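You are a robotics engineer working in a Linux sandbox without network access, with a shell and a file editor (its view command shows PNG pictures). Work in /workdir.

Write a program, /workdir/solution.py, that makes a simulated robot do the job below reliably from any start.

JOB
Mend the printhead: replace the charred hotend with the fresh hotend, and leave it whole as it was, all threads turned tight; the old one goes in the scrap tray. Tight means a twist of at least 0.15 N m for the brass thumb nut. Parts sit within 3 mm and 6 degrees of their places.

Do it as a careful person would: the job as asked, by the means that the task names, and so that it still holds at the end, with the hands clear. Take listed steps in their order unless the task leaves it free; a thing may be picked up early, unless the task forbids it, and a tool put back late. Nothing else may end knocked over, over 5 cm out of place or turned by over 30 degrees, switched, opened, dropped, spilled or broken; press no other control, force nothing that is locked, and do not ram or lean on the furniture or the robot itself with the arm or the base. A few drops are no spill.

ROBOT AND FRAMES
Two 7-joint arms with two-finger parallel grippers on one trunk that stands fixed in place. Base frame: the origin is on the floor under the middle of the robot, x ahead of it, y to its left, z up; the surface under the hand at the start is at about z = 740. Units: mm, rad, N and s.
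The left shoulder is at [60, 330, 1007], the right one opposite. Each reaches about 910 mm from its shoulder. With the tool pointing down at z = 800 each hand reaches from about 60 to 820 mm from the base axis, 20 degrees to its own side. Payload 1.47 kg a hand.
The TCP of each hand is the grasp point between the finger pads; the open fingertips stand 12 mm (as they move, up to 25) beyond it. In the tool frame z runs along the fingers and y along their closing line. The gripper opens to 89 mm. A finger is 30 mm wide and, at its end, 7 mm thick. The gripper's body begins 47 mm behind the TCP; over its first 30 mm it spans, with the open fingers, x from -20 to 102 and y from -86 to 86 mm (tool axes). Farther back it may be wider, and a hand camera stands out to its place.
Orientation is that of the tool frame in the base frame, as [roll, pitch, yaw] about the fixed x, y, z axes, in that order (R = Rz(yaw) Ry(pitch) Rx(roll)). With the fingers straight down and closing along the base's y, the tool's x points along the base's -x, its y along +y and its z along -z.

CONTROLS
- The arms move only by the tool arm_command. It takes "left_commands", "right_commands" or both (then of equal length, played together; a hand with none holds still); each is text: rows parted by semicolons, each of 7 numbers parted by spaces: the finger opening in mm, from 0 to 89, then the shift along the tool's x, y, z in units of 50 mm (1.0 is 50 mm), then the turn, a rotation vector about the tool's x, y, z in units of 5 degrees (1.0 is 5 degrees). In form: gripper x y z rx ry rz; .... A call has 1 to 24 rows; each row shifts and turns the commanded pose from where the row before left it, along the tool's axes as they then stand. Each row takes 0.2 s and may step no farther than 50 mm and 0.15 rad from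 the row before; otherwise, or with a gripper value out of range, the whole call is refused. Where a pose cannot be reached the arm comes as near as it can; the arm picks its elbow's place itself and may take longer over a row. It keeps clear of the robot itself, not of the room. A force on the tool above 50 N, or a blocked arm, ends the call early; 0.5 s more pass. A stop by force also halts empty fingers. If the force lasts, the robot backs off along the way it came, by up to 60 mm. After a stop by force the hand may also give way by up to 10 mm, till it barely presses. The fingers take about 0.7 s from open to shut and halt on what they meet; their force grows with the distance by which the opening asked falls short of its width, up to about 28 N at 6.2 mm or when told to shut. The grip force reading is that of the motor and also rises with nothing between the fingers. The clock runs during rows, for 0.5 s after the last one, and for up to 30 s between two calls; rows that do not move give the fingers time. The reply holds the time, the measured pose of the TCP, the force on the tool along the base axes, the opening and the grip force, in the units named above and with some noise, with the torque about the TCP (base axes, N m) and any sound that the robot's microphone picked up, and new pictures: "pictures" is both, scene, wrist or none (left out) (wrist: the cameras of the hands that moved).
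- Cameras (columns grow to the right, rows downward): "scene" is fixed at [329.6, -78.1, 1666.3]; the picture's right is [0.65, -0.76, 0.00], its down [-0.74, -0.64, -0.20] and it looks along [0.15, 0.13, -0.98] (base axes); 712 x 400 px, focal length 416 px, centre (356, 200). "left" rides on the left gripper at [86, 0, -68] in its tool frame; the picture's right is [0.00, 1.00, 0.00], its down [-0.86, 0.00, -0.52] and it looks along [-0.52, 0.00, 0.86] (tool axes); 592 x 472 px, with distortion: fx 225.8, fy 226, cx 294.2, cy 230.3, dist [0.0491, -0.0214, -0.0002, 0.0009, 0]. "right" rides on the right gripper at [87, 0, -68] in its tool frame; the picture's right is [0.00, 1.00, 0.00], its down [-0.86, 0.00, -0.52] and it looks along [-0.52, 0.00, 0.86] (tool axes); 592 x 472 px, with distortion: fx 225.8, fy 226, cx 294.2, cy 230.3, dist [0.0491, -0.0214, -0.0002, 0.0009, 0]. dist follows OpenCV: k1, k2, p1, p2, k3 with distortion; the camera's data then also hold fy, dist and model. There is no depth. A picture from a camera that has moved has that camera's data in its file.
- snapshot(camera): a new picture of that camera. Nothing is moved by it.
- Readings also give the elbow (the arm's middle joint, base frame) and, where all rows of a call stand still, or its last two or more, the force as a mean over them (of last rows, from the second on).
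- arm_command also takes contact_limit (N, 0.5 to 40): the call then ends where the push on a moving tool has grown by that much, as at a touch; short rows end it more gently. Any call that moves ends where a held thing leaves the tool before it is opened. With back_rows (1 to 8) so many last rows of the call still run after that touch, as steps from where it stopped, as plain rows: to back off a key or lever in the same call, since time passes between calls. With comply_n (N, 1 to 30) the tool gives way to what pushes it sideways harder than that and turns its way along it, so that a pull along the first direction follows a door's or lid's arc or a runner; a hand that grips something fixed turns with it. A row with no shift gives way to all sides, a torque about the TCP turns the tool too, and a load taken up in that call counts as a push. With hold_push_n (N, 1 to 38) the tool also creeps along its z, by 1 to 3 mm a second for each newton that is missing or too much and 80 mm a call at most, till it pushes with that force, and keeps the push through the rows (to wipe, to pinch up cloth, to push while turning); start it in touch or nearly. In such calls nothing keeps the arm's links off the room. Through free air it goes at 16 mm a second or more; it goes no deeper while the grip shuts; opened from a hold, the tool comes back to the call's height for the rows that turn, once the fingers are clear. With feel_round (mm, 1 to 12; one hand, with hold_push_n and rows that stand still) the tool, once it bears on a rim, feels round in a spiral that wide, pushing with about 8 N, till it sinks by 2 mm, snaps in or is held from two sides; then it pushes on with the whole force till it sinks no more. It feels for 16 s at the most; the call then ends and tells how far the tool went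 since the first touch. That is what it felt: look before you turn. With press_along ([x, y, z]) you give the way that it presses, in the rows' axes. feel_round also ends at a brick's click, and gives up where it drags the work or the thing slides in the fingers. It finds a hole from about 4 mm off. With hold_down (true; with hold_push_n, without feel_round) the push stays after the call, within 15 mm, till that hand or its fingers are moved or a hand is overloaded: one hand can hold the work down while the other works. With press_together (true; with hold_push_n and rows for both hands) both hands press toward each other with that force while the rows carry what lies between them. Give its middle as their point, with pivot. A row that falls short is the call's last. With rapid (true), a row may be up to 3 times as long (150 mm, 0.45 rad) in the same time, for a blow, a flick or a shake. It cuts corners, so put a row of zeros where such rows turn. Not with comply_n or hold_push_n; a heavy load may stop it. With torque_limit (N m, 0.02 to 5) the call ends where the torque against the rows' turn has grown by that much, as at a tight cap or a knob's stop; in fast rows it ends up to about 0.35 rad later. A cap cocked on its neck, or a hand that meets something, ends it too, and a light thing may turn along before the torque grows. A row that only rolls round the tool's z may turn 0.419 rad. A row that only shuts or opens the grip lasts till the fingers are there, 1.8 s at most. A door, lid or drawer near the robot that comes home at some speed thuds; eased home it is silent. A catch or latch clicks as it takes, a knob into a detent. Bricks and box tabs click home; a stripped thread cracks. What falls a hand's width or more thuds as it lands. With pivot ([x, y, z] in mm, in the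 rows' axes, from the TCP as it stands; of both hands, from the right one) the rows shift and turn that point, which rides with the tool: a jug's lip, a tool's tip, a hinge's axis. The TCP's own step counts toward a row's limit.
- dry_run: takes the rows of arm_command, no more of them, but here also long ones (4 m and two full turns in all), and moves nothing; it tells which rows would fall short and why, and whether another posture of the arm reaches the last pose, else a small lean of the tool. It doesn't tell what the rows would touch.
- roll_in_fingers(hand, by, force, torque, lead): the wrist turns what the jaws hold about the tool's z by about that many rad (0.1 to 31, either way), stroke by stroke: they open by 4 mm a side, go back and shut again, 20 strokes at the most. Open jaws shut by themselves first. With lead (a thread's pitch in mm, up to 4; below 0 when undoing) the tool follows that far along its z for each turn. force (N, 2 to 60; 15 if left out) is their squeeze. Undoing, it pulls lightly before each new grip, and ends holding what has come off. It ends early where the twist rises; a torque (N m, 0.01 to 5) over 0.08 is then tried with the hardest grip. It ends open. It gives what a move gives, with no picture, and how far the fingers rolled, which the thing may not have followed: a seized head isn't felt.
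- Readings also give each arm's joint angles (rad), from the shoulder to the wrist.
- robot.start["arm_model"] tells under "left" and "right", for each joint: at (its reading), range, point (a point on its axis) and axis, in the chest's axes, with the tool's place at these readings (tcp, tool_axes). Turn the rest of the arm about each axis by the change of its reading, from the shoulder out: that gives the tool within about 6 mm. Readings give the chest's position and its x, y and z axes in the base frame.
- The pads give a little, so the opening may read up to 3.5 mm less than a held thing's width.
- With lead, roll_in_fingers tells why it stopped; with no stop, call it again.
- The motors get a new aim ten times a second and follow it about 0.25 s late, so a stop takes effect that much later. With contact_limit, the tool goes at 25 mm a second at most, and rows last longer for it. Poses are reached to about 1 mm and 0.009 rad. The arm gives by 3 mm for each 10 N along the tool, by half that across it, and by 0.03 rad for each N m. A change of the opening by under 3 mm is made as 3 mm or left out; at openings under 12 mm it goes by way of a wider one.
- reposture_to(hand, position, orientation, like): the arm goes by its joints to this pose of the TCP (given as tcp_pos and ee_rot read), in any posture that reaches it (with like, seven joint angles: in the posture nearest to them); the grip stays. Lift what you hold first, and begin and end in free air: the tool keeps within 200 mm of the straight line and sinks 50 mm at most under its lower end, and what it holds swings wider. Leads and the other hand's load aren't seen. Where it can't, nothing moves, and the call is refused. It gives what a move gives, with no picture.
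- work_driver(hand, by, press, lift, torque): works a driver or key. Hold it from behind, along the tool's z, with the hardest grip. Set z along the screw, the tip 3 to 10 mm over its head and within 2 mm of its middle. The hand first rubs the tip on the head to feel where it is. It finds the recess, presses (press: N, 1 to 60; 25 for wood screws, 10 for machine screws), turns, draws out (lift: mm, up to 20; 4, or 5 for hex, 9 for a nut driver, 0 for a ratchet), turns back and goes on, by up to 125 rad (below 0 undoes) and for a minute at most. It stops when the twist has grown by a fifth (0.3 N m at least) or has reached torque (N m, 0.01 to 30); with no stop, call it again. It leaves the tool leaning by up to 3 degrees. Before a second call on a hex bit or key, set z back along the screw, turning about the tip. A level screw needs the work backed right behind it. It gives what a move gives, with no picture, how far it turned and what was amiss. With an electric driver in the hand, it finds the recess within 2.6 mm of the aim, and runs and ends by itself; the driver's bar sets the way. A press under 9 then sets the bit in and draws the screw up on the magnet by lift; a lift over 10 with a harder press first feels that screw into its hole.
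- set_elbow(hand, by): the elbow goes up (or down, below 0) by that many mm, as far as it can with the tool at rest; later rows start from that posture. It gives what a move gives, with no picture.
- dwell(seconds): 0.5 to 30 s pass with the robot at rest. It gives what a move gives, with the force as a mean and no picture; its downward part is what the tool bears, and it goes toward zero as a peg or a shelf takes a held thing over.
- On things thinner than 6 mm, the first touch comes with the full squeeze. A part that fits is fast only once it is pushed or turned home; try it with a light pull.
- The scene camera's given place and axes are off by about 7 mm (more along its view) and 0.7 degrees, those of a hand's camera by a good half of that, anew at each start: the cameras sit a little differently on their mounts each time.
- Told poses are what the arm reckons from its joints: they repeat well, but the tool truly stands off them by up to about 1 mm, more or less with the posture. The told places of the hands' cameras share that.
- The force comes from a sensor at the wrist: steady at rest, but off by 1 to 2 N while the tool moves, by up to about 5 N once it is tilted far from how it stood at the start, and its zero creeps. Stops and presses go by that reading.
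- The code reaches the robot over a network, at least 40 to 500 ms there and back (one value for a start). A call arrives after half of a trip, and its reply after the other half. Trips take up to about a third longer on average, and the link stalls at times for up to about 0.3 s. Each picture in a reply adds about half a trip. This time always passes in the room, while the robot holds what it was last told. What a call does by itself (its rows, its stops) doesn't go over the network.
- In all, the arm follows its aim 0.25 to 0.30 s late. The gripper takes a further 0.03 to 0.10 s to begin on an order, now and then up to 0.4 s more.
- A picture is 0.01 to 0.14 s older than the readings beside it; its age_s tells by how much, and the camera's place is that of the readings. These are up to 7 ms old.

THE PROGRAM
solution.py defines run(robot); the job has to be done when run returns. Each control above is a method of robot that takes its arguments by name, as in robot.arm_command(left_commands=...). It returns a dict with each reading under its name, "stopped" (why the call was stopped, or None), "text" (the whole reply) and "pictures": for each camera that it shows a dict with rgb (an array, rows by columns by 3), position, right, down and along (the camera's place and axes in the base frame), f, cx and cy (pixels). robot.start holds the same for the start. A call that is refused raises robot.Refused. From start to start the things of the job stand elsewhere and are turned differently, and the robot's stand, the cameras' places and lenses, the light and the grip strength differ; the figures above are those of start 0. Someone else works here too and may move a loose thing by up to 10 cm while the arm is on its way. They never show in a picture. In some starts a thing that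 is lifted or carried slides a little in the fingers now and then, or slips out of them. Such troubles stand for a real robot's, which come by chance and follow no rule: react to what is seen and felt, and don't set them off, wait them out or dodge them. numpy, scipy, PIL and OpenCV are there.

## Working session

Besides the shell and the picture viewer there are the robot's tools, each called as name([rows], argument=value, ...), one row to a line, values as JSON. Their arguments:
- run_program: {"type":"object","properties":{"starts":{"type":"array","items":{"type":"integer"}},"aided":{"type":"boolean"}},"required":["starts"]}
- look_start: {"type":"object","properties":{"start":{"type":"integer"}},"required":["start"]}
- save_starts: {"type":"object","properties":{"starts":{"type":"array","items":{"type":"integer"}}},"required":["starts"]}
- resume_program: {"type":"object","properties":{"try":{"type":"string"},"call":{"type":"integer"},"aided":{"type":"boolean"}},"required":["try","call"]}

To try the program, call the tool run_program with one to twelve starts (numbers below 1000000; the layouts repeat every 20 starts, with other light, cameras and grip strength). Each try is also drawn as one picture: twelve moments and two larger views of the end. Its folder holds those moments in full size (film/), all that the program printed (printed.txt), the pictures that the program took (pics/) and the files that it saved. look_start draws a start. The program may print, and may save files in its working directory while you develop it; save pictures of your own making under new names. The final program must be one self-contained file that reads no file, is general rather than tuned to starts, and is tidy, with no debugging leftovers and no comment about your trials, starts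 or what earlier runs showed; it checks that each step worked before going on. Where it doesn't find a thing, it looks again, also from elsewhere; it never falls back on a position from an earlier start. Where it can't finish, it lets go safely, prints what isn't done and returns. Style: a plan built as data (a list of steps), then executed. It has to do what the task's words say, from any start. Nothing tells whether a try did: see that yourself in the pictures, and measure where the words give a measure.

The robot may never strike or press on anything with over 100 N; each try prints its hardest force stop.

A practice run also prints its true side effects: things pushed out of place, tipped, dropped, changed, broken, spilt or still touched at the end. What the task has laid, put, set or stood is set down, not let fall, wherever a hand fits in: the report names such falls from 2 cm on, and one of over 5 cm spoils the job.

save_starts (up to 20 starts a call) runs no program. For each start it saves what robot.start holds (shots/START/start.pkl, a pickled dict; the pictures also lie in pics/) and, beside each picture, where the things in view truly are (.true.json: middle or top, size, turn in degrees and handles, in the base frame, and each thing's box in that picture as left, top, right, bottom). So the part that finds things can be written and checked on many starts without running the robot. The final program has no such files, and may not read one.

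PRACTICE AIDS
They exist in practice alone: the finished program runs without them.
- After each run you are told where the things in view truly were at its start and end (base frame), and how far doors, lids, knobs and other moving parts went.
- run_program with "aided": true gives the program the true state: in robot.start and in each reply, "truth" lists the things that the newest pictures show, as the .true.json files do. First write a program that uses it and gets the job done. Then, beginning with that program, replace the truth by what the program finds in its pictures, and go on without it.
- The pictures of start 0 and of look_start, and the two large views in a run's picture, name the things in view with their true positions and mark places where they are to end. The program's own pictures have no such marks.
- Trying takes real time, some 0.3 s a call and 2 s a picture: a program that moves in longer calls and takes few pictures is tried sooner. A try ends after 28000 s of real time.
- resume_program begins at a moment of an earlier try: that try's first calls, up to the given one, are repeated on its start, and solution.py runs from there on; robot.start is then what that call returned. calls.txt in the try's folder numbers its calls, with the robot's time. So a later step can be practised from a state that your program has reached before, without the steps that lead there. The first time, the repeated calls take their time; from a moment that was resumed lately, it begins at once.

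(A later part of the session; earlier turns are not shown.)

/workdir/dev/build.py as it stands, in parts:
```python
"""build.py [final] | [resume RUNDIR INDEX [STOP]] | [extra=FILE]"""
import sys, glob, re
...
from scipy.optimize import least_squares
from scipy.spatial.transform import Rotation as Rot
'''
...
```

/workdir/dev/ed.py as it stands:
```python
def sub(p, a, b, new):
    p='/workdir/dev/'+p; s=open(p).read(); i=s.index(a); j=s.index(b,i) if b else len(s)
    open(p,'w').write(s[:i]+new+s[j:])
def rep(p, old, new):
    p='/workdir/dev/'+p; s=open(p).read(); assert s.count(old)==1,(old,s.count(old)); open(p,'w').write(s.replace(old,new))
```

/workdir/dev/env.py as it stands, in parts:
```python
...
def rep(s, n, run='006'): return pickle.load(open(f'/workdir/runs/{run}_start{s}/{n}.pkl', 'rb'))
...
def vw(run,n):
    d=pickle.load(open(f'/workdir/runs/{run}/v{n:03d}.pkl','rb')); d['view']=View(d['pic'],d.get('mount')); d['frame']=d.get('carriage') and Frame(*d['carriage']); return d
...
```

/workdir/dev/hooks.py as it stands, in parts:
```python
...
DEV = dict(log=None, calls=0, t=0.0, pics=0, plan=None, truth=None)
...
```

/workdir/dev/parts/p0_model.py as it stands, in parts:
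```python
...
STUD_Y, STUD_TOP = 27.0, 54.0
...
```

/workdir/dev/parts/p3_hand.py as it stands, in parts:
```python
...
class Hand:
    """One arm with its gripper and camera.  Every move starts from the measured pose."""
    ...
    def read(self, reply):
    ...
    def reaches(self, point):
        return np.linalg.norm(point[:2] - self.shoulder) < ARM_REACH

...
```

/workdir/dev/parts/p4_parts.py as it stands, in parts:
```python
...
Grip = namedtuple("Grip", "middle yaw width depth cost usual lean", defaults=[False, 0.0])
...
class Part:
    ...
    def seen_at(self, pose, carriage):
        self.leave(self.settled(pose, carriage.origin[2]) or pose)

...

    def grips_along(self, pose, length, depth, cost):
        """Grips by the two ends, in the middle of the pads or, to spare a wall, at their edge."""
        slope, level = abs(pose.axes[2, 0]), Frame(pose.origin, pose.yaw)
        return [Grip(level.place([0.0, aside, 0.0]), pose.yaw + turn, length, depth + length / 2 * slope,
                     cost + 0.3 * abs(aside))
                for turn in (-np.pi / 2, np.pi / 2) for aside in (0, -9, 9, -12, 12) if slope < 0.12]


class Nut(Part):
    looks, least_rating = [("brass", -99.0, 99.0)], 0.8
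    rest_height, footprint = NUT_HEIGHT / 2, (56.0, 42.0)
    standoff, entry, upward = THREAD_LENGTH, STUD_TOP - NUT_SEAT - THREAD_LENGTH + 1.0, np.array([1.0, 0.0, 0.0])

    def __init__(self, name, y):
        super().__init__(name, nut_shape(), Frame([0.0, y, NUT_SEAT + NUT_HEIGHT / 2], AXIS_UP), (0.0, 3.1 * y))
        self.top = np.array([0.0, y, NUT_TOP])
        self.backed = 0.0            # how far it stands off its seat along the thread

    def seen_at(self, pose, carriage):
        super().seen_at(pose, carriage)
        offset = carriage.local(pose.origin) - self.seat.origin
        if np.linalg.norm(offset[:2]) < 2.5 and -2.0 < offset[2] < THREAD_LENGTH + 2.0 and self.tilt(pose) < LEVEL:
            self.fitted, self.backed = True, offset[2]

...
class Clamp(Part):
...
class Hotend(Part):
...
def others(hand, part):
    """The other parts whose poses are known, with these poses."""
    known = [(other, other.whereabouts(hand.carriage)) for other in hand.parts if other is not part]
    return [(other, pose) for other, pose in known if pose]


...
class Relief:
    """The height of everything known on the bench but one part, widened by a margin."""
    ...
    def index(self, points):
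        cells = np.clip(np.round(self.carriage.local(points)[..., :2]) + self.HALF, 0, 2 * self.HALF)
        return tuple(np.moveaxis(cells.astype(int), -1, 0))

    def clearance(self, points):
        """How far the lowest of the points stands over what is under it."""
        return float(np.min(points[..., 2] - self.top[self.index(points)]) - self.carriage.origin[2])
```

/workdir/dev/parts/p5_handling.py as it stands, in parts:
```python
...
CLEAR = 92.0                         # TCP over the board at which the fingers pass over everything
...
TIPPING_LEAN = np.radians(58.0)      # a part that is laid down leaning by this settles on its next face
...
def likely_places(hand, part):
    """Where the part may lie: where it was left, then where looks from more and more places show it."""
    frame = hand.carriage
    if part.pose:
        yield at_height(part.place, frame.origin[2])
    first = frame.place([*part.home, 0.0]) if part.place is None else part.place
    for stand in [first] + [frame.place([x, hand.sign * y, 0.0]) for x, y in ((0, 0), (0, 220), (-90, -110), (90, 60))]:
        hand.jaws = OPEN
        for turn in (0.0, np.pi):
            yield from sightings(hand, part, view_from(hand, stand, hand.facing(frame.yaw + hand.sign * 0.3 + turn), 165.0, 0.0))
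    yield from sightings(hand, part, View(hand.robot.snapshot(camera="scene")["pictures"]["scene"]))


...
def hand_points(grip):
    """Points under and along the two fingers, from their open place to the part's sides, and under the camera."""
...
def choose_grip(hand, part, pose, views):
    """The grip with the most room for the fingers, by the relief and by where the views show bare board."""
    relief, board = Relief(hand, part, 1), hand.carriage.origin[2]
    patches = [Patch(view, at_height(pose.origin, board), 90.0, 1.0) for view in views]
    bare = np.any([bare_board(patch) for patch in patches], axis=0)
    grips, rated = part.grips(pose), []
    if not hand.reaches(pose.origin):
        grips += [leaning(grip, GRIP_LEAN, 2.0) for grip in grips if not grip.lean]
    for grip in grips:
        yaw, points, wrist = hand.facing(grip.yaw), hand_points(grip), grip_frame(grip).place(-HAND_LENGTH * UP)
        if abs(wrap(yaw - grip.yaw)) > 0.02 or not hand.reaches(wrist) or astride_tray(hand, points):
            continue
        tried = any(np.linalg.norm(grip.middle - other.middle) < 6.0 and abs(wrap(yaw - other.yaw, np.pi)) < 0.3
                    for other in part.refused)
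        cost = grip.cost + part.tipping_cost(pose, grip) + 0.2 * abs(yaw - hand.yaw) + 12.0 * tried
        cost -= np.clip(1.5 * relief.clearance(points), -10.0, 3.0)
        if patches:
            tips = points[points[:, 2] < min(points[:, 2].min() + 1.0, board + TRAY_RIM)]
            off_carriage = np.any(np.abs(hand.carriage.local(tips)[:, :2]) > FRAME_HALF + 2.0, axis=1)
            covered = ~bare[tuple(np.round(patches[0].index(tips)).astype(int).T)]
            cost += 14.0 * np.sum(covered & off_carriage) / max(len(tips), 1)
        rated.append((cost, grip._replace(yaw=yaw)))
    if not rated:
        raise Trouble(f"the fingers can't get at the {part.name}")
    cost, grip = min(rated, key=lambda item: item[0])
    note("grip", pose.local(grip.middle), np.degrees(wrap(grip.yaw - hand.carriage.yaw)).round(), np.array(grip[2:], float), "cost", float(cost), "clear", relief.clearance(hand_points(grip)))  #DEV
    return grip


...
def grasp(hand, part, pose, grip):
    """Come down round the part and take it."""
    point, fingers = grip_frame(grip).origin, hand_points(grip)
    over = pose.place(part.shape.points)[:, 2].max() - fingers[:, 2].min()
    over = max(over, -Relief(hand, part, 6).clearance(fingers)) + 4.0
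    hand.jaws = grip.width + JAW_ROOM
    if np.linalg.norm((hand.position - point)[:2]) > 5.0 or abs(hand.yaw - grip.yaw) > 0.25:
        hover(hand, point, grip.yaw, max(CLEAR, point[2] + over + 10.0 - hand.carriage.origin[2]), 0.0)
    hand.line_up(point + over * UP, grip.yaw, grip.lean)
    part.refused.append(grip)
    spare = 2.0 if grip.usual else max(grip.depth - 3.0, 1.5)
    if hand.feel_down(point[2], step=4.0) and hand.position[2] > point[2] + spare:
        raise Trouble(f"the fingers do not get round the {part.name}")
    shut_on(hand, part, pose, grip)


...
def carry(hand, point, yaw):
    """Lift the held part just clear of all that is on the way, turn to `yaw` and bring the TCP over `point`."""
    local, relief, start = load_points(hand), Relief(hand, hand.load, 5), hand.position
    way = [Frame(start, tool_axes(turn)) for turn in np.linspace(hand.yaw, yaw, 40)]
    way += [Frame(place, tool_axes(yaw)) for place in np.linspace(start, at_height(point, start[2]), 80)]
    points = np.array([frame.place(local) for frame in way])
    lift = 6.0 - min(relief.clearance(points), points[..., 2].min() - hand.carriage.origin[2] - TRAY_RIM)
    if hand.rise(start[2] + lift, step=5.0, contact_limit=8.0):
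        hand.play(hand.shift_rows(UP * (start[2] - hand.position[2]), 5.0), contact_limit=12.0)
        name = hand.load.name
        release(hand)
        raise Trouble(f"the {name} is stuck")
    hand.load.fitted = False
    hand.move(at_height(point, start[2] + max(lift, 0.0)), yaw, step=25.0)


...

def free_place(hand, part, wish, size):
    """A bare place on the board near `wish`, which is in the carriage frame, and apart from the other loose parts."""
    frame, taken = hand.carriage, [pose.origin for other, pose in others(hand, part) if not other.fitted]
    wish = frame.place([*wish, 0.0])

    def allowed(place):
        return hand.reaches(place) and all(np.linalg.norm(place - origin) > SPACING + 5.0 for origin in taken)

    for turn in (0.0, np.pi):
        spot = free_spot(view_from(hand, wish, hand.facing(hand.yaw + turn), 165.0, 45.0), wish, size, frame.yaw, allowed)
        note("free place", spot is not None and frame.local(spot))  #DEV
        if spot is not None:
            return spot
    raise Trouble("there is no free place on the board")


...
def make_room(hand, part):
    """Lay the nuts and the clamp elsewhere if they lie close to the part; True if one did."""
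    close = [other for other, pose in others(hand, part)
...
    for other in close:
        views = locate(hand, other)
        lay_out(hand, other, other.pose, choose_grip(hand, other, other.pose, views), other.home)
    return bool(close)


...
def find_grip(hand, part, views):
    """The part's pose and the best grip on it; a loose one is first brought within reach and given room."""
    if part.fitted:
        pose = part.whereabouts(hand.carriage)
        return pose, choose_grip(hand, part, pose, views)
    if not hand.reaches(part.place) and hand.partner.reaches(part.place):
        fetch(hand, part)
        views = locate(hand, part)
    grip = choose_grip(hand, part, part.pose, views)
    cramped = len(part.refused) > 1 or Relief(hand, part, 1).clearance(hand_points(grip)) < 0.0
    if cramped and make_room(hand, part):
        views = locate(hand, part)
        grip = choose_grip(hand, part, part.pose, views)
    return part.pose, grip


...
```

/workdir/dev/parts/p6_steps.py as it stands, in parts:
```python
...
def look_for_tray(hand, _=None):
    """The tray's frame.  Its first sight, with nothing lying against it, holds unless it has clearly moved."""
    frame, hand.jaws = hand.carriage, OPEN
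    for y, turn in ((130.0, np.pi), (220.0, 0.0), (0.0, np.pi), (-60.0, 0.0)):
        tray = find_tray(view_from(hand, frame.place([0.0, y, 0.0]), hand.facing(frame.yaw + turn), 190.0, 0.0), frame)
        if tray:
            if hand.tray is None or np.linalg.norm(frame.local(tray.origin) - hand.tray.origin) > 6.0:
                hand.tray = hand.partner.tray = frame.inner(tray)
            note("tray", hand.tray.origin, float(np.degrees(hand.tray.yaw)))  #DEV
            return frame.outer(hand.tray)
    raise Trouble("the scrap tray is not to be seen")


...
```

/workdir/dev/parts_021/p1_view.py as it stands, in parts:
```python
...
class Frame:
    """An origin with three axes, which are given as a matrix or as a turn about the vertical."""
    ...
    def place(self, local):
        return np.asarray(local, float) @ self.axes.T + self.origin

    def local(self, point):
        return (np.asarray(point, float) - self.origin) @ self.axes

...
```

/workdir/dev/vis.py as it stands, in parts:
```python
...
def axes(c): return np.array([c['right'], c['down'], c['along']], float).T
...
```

```bash
cd /workdir/dev; python3 - <<'E'
from ed import rep, sub
P='parts/p4_parts.py'; H='parts/p5_handling.py'; S='parts/p6_steps.py'
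rep(S,"hand.tray.origin) > 6.0","hand.tray.origin) > 8.0")
rep(P,'''    def clearance(self, points):
        """How far the lowest of the points stands over what is under it."""
        return float(np.min(points[..., 2] - self.top[self.index(points)]) - self.carriage.origin[2])
''','''    def gaps(self, points):
        """How far each point stands over what is under it."""
        return points[..., 2] - self.top[self.index(points)] - self.carriage.origin[2]
''')
rep(H,'''        tried = any(np.linalg.norm(''','''        tried = sum(np.linalg.norm(''')
rep(H,'''        cost -= np.clip(1.5 * relief.clearance(points), -10.0, 3.0)
''','''        gaps = relief.gaps(points)
        cost += 50.0 * np.mean(gaps < -3.0) - np.clip(1.5 * gaps.min(), -10.0, 3.0)
''')
rep(H,'relief.clearance(hand_points(grip)))  #DEV','relief.gaps(hand_points(grip)).min())  #DEV')
rep(H,'-Relief(hand, part, 6).clearance(fingers))','-Relief(hand, part, 6).gaps(fingers).min())')
rep(H,'min(relief.clearance(points), points','min(relief.gaps(points).min(), points')
rep(H,'Relief(hand, part, 1).clearance(hand_points(grip)) < 0.0','Relief(hand, part, 1).gaps(hand_points(grip)).min() < 0.0')
sub(H,'def free_place(','    for turn in (0.0, np.pi):\n        spot','''def free_place(hand, part, wish, size):
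    """A bare place on the board near `wish`, which is in the carriage frame, and apart from the other loose parts."""
    frame = hand.carriage
    taken = [pose.place(other.shape.points) for other, pose in others(hand, part) if not other.fitted]
    wish, apart = frame.place([*wish, 0.0]), np.array(size) / 2 + 25.0

    def allowed(place):
        offsets = (np.abs(Frame(place, frame.yaw).local(points)[:, :2]) for points in taken)
        return hand.reaches(place) and not any(np.all(offset < apart, axis=1).any() for offset in offsets)

''')
rep(H,'''    close = [other for other, pose in others(hand, part)
             if not other.fitted and not isinstance(other, Hotend) and np.linalg.norm(pose.origin - part.place) < SPACING]
''','''    points = part.pose.place(part.shape.points)
    close = [other for other, pose in others(hand, part) if not other.fitted and not isinstance(other, Hotend)
             and cdist(points, pose.place(other.shape.points)).min() < FINGER_ROOM]
''')
rep(H,"SPACING = 65.0                       # loose parts that lie closer than this may be in the fingers' way","FINGER_ROOM = 32.0                   # a loose part that lies closer than this may be in the fingers' way")
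rep('build.py',"from scipy.spatial.transform","from scipy.spatial.distance import cdist\nfrom scipy.spatial.transform")
E
grep -n "clearance" parts/*.py hooks.py; python3 build.py final; python3 lint.py
cat > /tmp/t4.py <<'E'
# offline grip choice on logged locate entries: t4.py RUN K [without names]
import sys; sys.argv=sys.argv
exec(open('/workdir/dev/env.py').read())
from contextlib import suppress
from scipy.spatial.distance import cdist
for f in sorted(glob.glob('/workdir/dev/parts/p[3-6]*.py')): exec(open(f).read())
def note(*a): print('  ',*a)
def mk(): return {p.name:p for p in (Nut("left thumb nut", STUD_Y), Nut("right thumb nut", -STUD_Y),Clamp("clamp"), Hotend("charred hotend", fresh=False), Hotend("fresh hotend", fresh=True))}
PARTS=mk()
def case(run,k,without=()):
    e=[x for x in (eval(l) for l in open(f'/workdir/runs/{run}/located.txt')) if 'charred' in x['part']][k]
    ds=[vw(run,n) for n in e['looks']]; d=ds[-1]
    h=Hand.__new__(Hand); h.side=d['side']; h.sign=1.0; h.shoulder=np.array([60,330.]); h.carriage=d['frame']; h.yaw=d['yaw']; h.wrist=d['yaw']-np.radians(150)
    h.tray=Frame([1,189,0]); h.parts=list(PARTS.values())
    for p in h.parts: p.fitted=False; p.pose=None; p.refused=[]
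    for n,p in e['others']:
        if not any(w in n for w in without): PARTS[n].pose=Frame(*p)
    part=PARTS[e['part']]; part.seen_at(Frame(*e['pose']),h.carriage)
    print(run,k,without,[(o.name,round(cdist(part.pose.place(part.shape.points),p.place(o.shape.points)).min())) for o,p in others(h,part)])
    for _ in range(3): part.refused.append(choose_grip(h,part,part.pose,[x['view'] for x in ds]))
for run in ('023_start11','023_start5','022_start4','022_start7','022_start15'):
    case(run,0); case(run,0,('nut','clamp'))
E
python3 /tmp/t4.py
```

```text
1587 lines
unused: []
long lines: [123, 125, 126, 135, 136, 424, 458, 517, 720, 742, 838, 839, 840, 878, 895, 905, 1034, 1066, 1146, 1192, 1286]
023_start11 0 () [('left thumb nut', 19), ('right thumb nut', 184), ('clamp', 16)]
   grip [0. 0. 0.] -93.0 [70.   5.   4.5  0.   0. ] cost 17.289087846629396 clear -19.0
   grip [-0. -9.  0.] -93.0 [70.   5.   7.2  0.   0. ] cost 20.307269664811216 clear -9.03512036815357
   grip [0. 0. 0.] -93.0 [70.   5.   4.5  0.   0. ] cost 29.289087846629396 clear -19.0
023_start11 0 ('nut', 'clamp') []
   grip [-0. -9.  0.] -93.0 [70.   5.   7.2  0.   0. ] cost 6.155953875337529 clear 6.0
   grip [0. 0. 0.] -93.0 [70.   5.   4.5  0.   0. ] cost 16.96014047820834 clear -19.0
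   grip [-0. -9.  0.] -93.0 [70.   5.   7.2  0.   0. ] cost 18.15595387533753 clear 6.0
023_start5 0 () [('left thumb nut', 18), ('right thumb nut', 180), ('clamp', 22)]
   grip [-37.  -0.   0.] -164.0 [16.  6.  3.  0.  0.] cost 0.32976756549217834 clear 4.0
   grip [ -0. -12.   0.] -74.0 [70.   5.   8.1  0.   0. ] cost 5.433790118315017 clear 5.0
   grip [-28.   0.   0.] -164.0 [16.   6.6  0.   1.   0. ] cost 10.982279527214665 clear -8.600000000000023
023_start5 0 ('nut', 'clamp') []
   grip [-37.  -0.   0.] -164.0 [16.  6.  3.  0.  0.] cost 0.32976756549217834 clear 4.0
   grip [ -0. -12.   0.] -74.0 [70.   5.   8.1  0.   0. ] cost 5.433790118315017 clear 5.0
   grip [-28.   0.   0.] -164.0 [16.   6.6  0.   1.   0. ] cost 10.982279527214665 clear -8.600000000000023
022_start4 0 () [('left thumb nut', 16), ('right thumb nut', 182), ('clamp', 41)]
   grip [ -0. -12.   0.] -83.0 [70.   5.   8.1  0.   0. ] cost 5.588084551354588 clear 6.0
   grip [ -0. -12.   0.] -83.0 [70.   5.   8.1  0.   0. ] cost 17.588084551354587 clear 6.0
   grip [ -0. -12.   0.] -83.0 [70.   5.   8.1  0.   0. ] cost 29.58808455135459 clear 6.0
022_start4 0 ('nut', 'clamp') []
   grip [ -0. -12.   0.] -83.0 [70.   5.   8.1  0.   0. ] cost 5.588084551354588 clear 6.0
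   grip [ -0. -12.   0.] -83.0 [70.   5.   8.1  0.   0. ] cost 17.588084551354587 clear 6.0
   grip [ -0. -12.   0.] -83.0 [70.   5.   8.1  0.   0. ] cost 29.58808455135459 clear 6.0
022_start7 0 () [('left thumb nut', 13), ('right thumb nut', 179), ('clamp', 47)]
   grip [  0. -12.   0.] -100.0 [70.   5.   8.1  0.   0. ] cost 18.478213479157894 clear -19.0
   grip [  0. -12.   0.] -100.0 [70.   5.   8.1  0.   0. ] cost 30.478213479157894 clear -19.0
   grip [  0. -12.   0.] -100.0 [70.   5.   8.1  0.   0. ] cost 42.4782134791579 clear -19.0
022_start7 0 ('nut', 'clamp') []
   grip [  0. -12.   0.] -100.0 [70.   5.   8.1  0.   0. ] cost 18.478213479157894 clear -19.0
   grip [  0. -12.   0.] -100.0 [70.   5.   8.1  0.   0. ] cost 30.478213479157894 clear -19.0
   grip [  0. -12.   0.] -100.0 [70.   5.   8.1  0.   0. ] cost 42.4782134791579 clear -19.0
022_start15 0 () [('left thumb nut', 29), ('right thumb nut', 187), ('clamp', 3)]
   grip [-28.   0.   0.] 180.0 [16.   6.6  0.   1.   0. ] cost 14.910006244252994 clear -9.69086896771637
   grip [-37.  -0.   0.] 180.0 [16.  2.  5.  0.  0.] cost 20.44224271018158 clear -5.090868967716347
   grip [-28.   0.   0.] 180.0 [16.   6.6  0.   1.   0. ] cost 26.910006244252994 clear -9.69086896771637
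022_start15 0 ('nut', 'clamp') []
   grip [-28.   0.   0.] 180.0 [16.   6.6  0.   1.   0. ] cost -0.7215727031154273 clear 4.399999999999977
   grip [-37.  -0.   0.] 180.0 [16.  6.  3.  0.  0.] cost 4.187518205975482 clear 5.0
   grip [ 0. -9.  0.] -90.0 [70.   5.   7.2  0.   0. ] cost 8.868813486071048 clear 6.0
```

```bash
cd /workdir/dev; python3 - <<'E'
from ed import rep, sub
P='parts/p4_parts.py'
sub(P,'    def grips_along(','\n\nclass Nut','''    def grips_along(self, pose, length, depth, cost):
        """Grips by the two ends, in the middle of the pads or, to spare a wall, at their edge and askew."""
        slope = abs(pose.axes[2, 0])
        ways = [(0.0, 0.0)] + [(sign * aside, skew) for sign in (-1, 1)
                               for aside, skew in ((9.0, 0.0), (12.0, 0.0), (7.0, -0.15), (7.0, 0.15))]
        return [Grip(Frame(pose.origin, pose.yaw + skew).place([0.0, aside, 0.0]), pose.yaw + skew + turn, length,
                     depth + length / 2 * slope, cost + 0.3 * abs(aside) + 12.0 * abs(skew))
                for turn in (-np.pi / 2, np.pi / 2) for aside, skew in ways if slope < 0.12]
''')
E
python3 /tmp/t4.py | grep -A3 -E "start(7|4) 0 \('"; sed -n '/STEP 14/,/STEP 15/p' ../runs/023_start13/log.txt | awk '/^# (TROUBLE|LOCATED|grip|DROPPED|set down)/ || /TOUCH/' | cut -c1-140 | head -12; cd ../runs; grep -hE "DROPPED clamp|LOCATED clamp" 023_start*/log.txt | grep -A1 DROPPED | grep LOCATED | cut -c1-120
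```

```text
022_start4 0 ('nut', 'clamp') []
   grip [ -0. -12.   0.] -83.0 [70.   5.   8.1  0.   0. ] cost 5.588084551354588 clear 6.0
   grip [ -0. -12.   0.] -83.0 [70.   5.   8.1  0.   0. ] cost 17.588084551354587 clear 6.0
   grip [ -0. -12.   0.] -83.0 [70.   5.   8.1  0.   0. ] cost 29.58808455135459 clear 6.0
--
022_start7 0 ('nut', 'clamp') []
   grip [ 1.05 -6.92  0.  ] -91.0 [70.   5.   8.4  0.   0. ] cost 5.4192661107368405 clear 6.0
   grip [ 1.05 -6.92  0.  ] -91.0 [70.   5.   8.4  0.   0. ] cost 17.419266110736842 clear 6.0
   grip [ 1.05 -6.92  0.  ] -91.0 [70.   5.   8.4  0.   0. ] cost 29.419266110736842 clear 6.0
# LOCATED clamp [-96.67  84.77   7.63] az -90 tilt 1 rating 2.592 ('err', [0.7, 0.4, 1.6], -90.0, 0)
# grip [0. 0. 0.] 180.0 [69.   2.3  0.   1.   0. ] cost -2.383 clear 4.7
# DROPPED clamp [-97.44  84.46  82.04]
# TROUBLE dev drop of the clamp
# LOCATED clamp [-96.55  83.32   7.4 ] az -90 tilt 0 rating 2.581 ('err', [-0.1, 0.2, 1.4], -90.0, 0)
# grip [0. 0. 0.] 180.0 [69.   2.3  0.   1.   0. ] cost -2.761 clear 4.7
354 637.0 l 4 g80 [394.5, 54.9, 778.4] y179.9 j1.24 F [0.2, 0.3, 1.5] T 0.03 o 80.0 contact_limit=3.0 TOUCH
# TROUBLE the fingers do not get round the clamp
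# LOCATED clamp [-94.26  23.7    7.77] az 87 tilt 2 rating 2.57 ('err', [0.2, 0.8, 1.7], -93.0, 0)
# grip [0. 0. 0.] 177.0 [69.   2.3  0.   1.   0. ] cost -1.918 clear 4.7
384 699.6 l 24 g0 [490.5, -29.7, 801.8] y-179.5 j0.74 F [-0.2, -0.2, 0.6] T 0.01 o 68.8 contact_limit=3.0 TOUCH
390 707.2 l 4 g6 [490.1, -28.7, 814.7] y-179.5 j0.73 F [-0.4, -0.1, 0.5] T 0.01 o 4.8 contact_limit=3.0 TOUCH
# LOCATED clamp [-49.43  45.11  22.12] az -90 tilt 22 rating 2.653 ('err', [-0.1, 0.2, 1.9], -90.0, 22)
# LOCATED clamp [-0.36  0.4  35.29] az -90 tilt 9 rating 1.529 ('err', [-0.9, 0.5, 2.1], -90.0, 0)
# LOCATED clamp [ 0.3  -0.21 35.05] az 90 tilt 3 rating 1.263 ('err', [-0.0, -0.0, 2.0], -90.0, 0)
# LOCATED clamp [-87.85  66.82   8.85] az 87 tilt 92 rating 1.357 ('err', [-1.1, -0.0, 2.8], -93.0, 90)
# LOCATED clamp [-0.05 -0.21 34.51] az -88 tilt 2 rating 1.562 ('err', [-0.2, 0.1, 1.5], -89.0, 0)
# LOCATED clamp [-0.15 -0.1  33.69] az -91 tilt 2 rating 1.46 ('err', [-0.5, 0.2, 0.7], -90.0, 0)
# LOCATED clamp [ 0.06  0.96 34.99] az 90 tilt 4 rating 1.491 ('err', [-0.5, 0.9, 1.7], -90.0, 0)
# LOCATED clamp [-0.34  0.86 34.1 ] az -90 tilt 1 rating 1.448 ('err', [0.2, 0.7, 1.1], -90.0, 0)
# LOCATED clamp [-96.55  83.32   7.4 ] az -90 tilt 0 rating 2.581 ('err', [-0.1, 0.2, 1.4], -90.0, 0)
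# LOCATED clamp [-0.22 -0.31 34.29] az 91 tilt 3 rating 1.365 ('err', [0.2, -0.6, 1.0], -90.0, 0)
# LOCATED clamp [ 0.02  0.82 34.29] az -90 tilt 2 rating 1.27 ('err', [0.2, 1.0, 0.8], -90.0, 0)
# LOCATED clamp [-97.18  84.62   8.22] az -91 tilt 1 rating 2.5 ('err', [0.4, -0.1, 1.7], -90.0, 0)
# LOCATED clamp [-0.2   0.32 34.48] az 91 tilt 2 rating 1.45 ('err', [-0.4, 0.5, 1.5], -90.0, 0)
# LOCATED clamp [ 0.57  0.87 34.66] az 90 tilt 0 rating 1.563 ('err', [-0.1, 0.1, 1.7], -90.0, 0)
# LOCATED clamp [-0.08  0.3  35.27] az 91 tilt 8 rating 1.488 ('err', [-1.3, -0.2, 1.9], -89.0, 0)
# LOCATED clamp [-0.18  0.41 35.  ] az 90 tilt 4 rating 1.331 ('err', [-0.2, 0.2, 1.9], -90.0, 0)
# LOCATED clamp [-97.    84.55   7.76] az -90 tilt 2 rating 2.484 ('err', [0.2, 0.3, 1.6], -90.0, 0)
# LOCATED clamp [-39.49  48.6   20.7 ] az -93 tilt 24 rating 2.673 ('err', [-0.3, 1.6, 1.6], -93.0, 24)
# LOCATED clamp [-43.19  43.02  22.17] az 90 tilt 20 rating 2.683 ('err', [0.3, 0.9, 2.0], -90.0, 20)
# LOCATED clamp [-41.92  41.69  22.44] az -103 tilt 20 rating 2.702 ('err', [-0.6, -1.1, 1.3], -103.0, 19)
# LOCATED clamp [-12.15  -3.5   39.6 ] az -92 tilt 9 rating 2.218 ('err', [-1.0, -1.4, 2.5], -91.0, 8)
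```

```bash
cd /workdir/dev; ls; ls parts; wc -l parts/*; ls ../runs | tail -20
```

```text
build.py
ed.py
env.py
hooks.py
lib.py
lint.py
mounts006.pkl
old
parts
parts_021
vis.py
p0_model.py
p1_view.py
p2_find.py
p2b_find.py
p2c_fit.py
p3_hand.py
p4_parts.py
p5_handling.py
p6_steps.py
p7_plan.py
  134 parts/p0_model.py
  152 parts/p1_view.py
  109 parts/p2_find.py
   37 parts/p2b_find.py
  110 parts/p2c_fit.py
  160 parts/p3_hand.py
  242 parts/p4_parts.py
  317 parts/p5_handling.py
  248 parts/p6_steps.py
   66 parts/p7_plan.py
 1575 total
022_start17
022_start2
022_start3
022_start4
022_start6
022_start7
022_start8
022_start9
023_start0
023_start1
023_start10
023_start11
023_start13
023_start14
023_start18
023_start19
023_start4
023_start5
023_start6
023_start7
```

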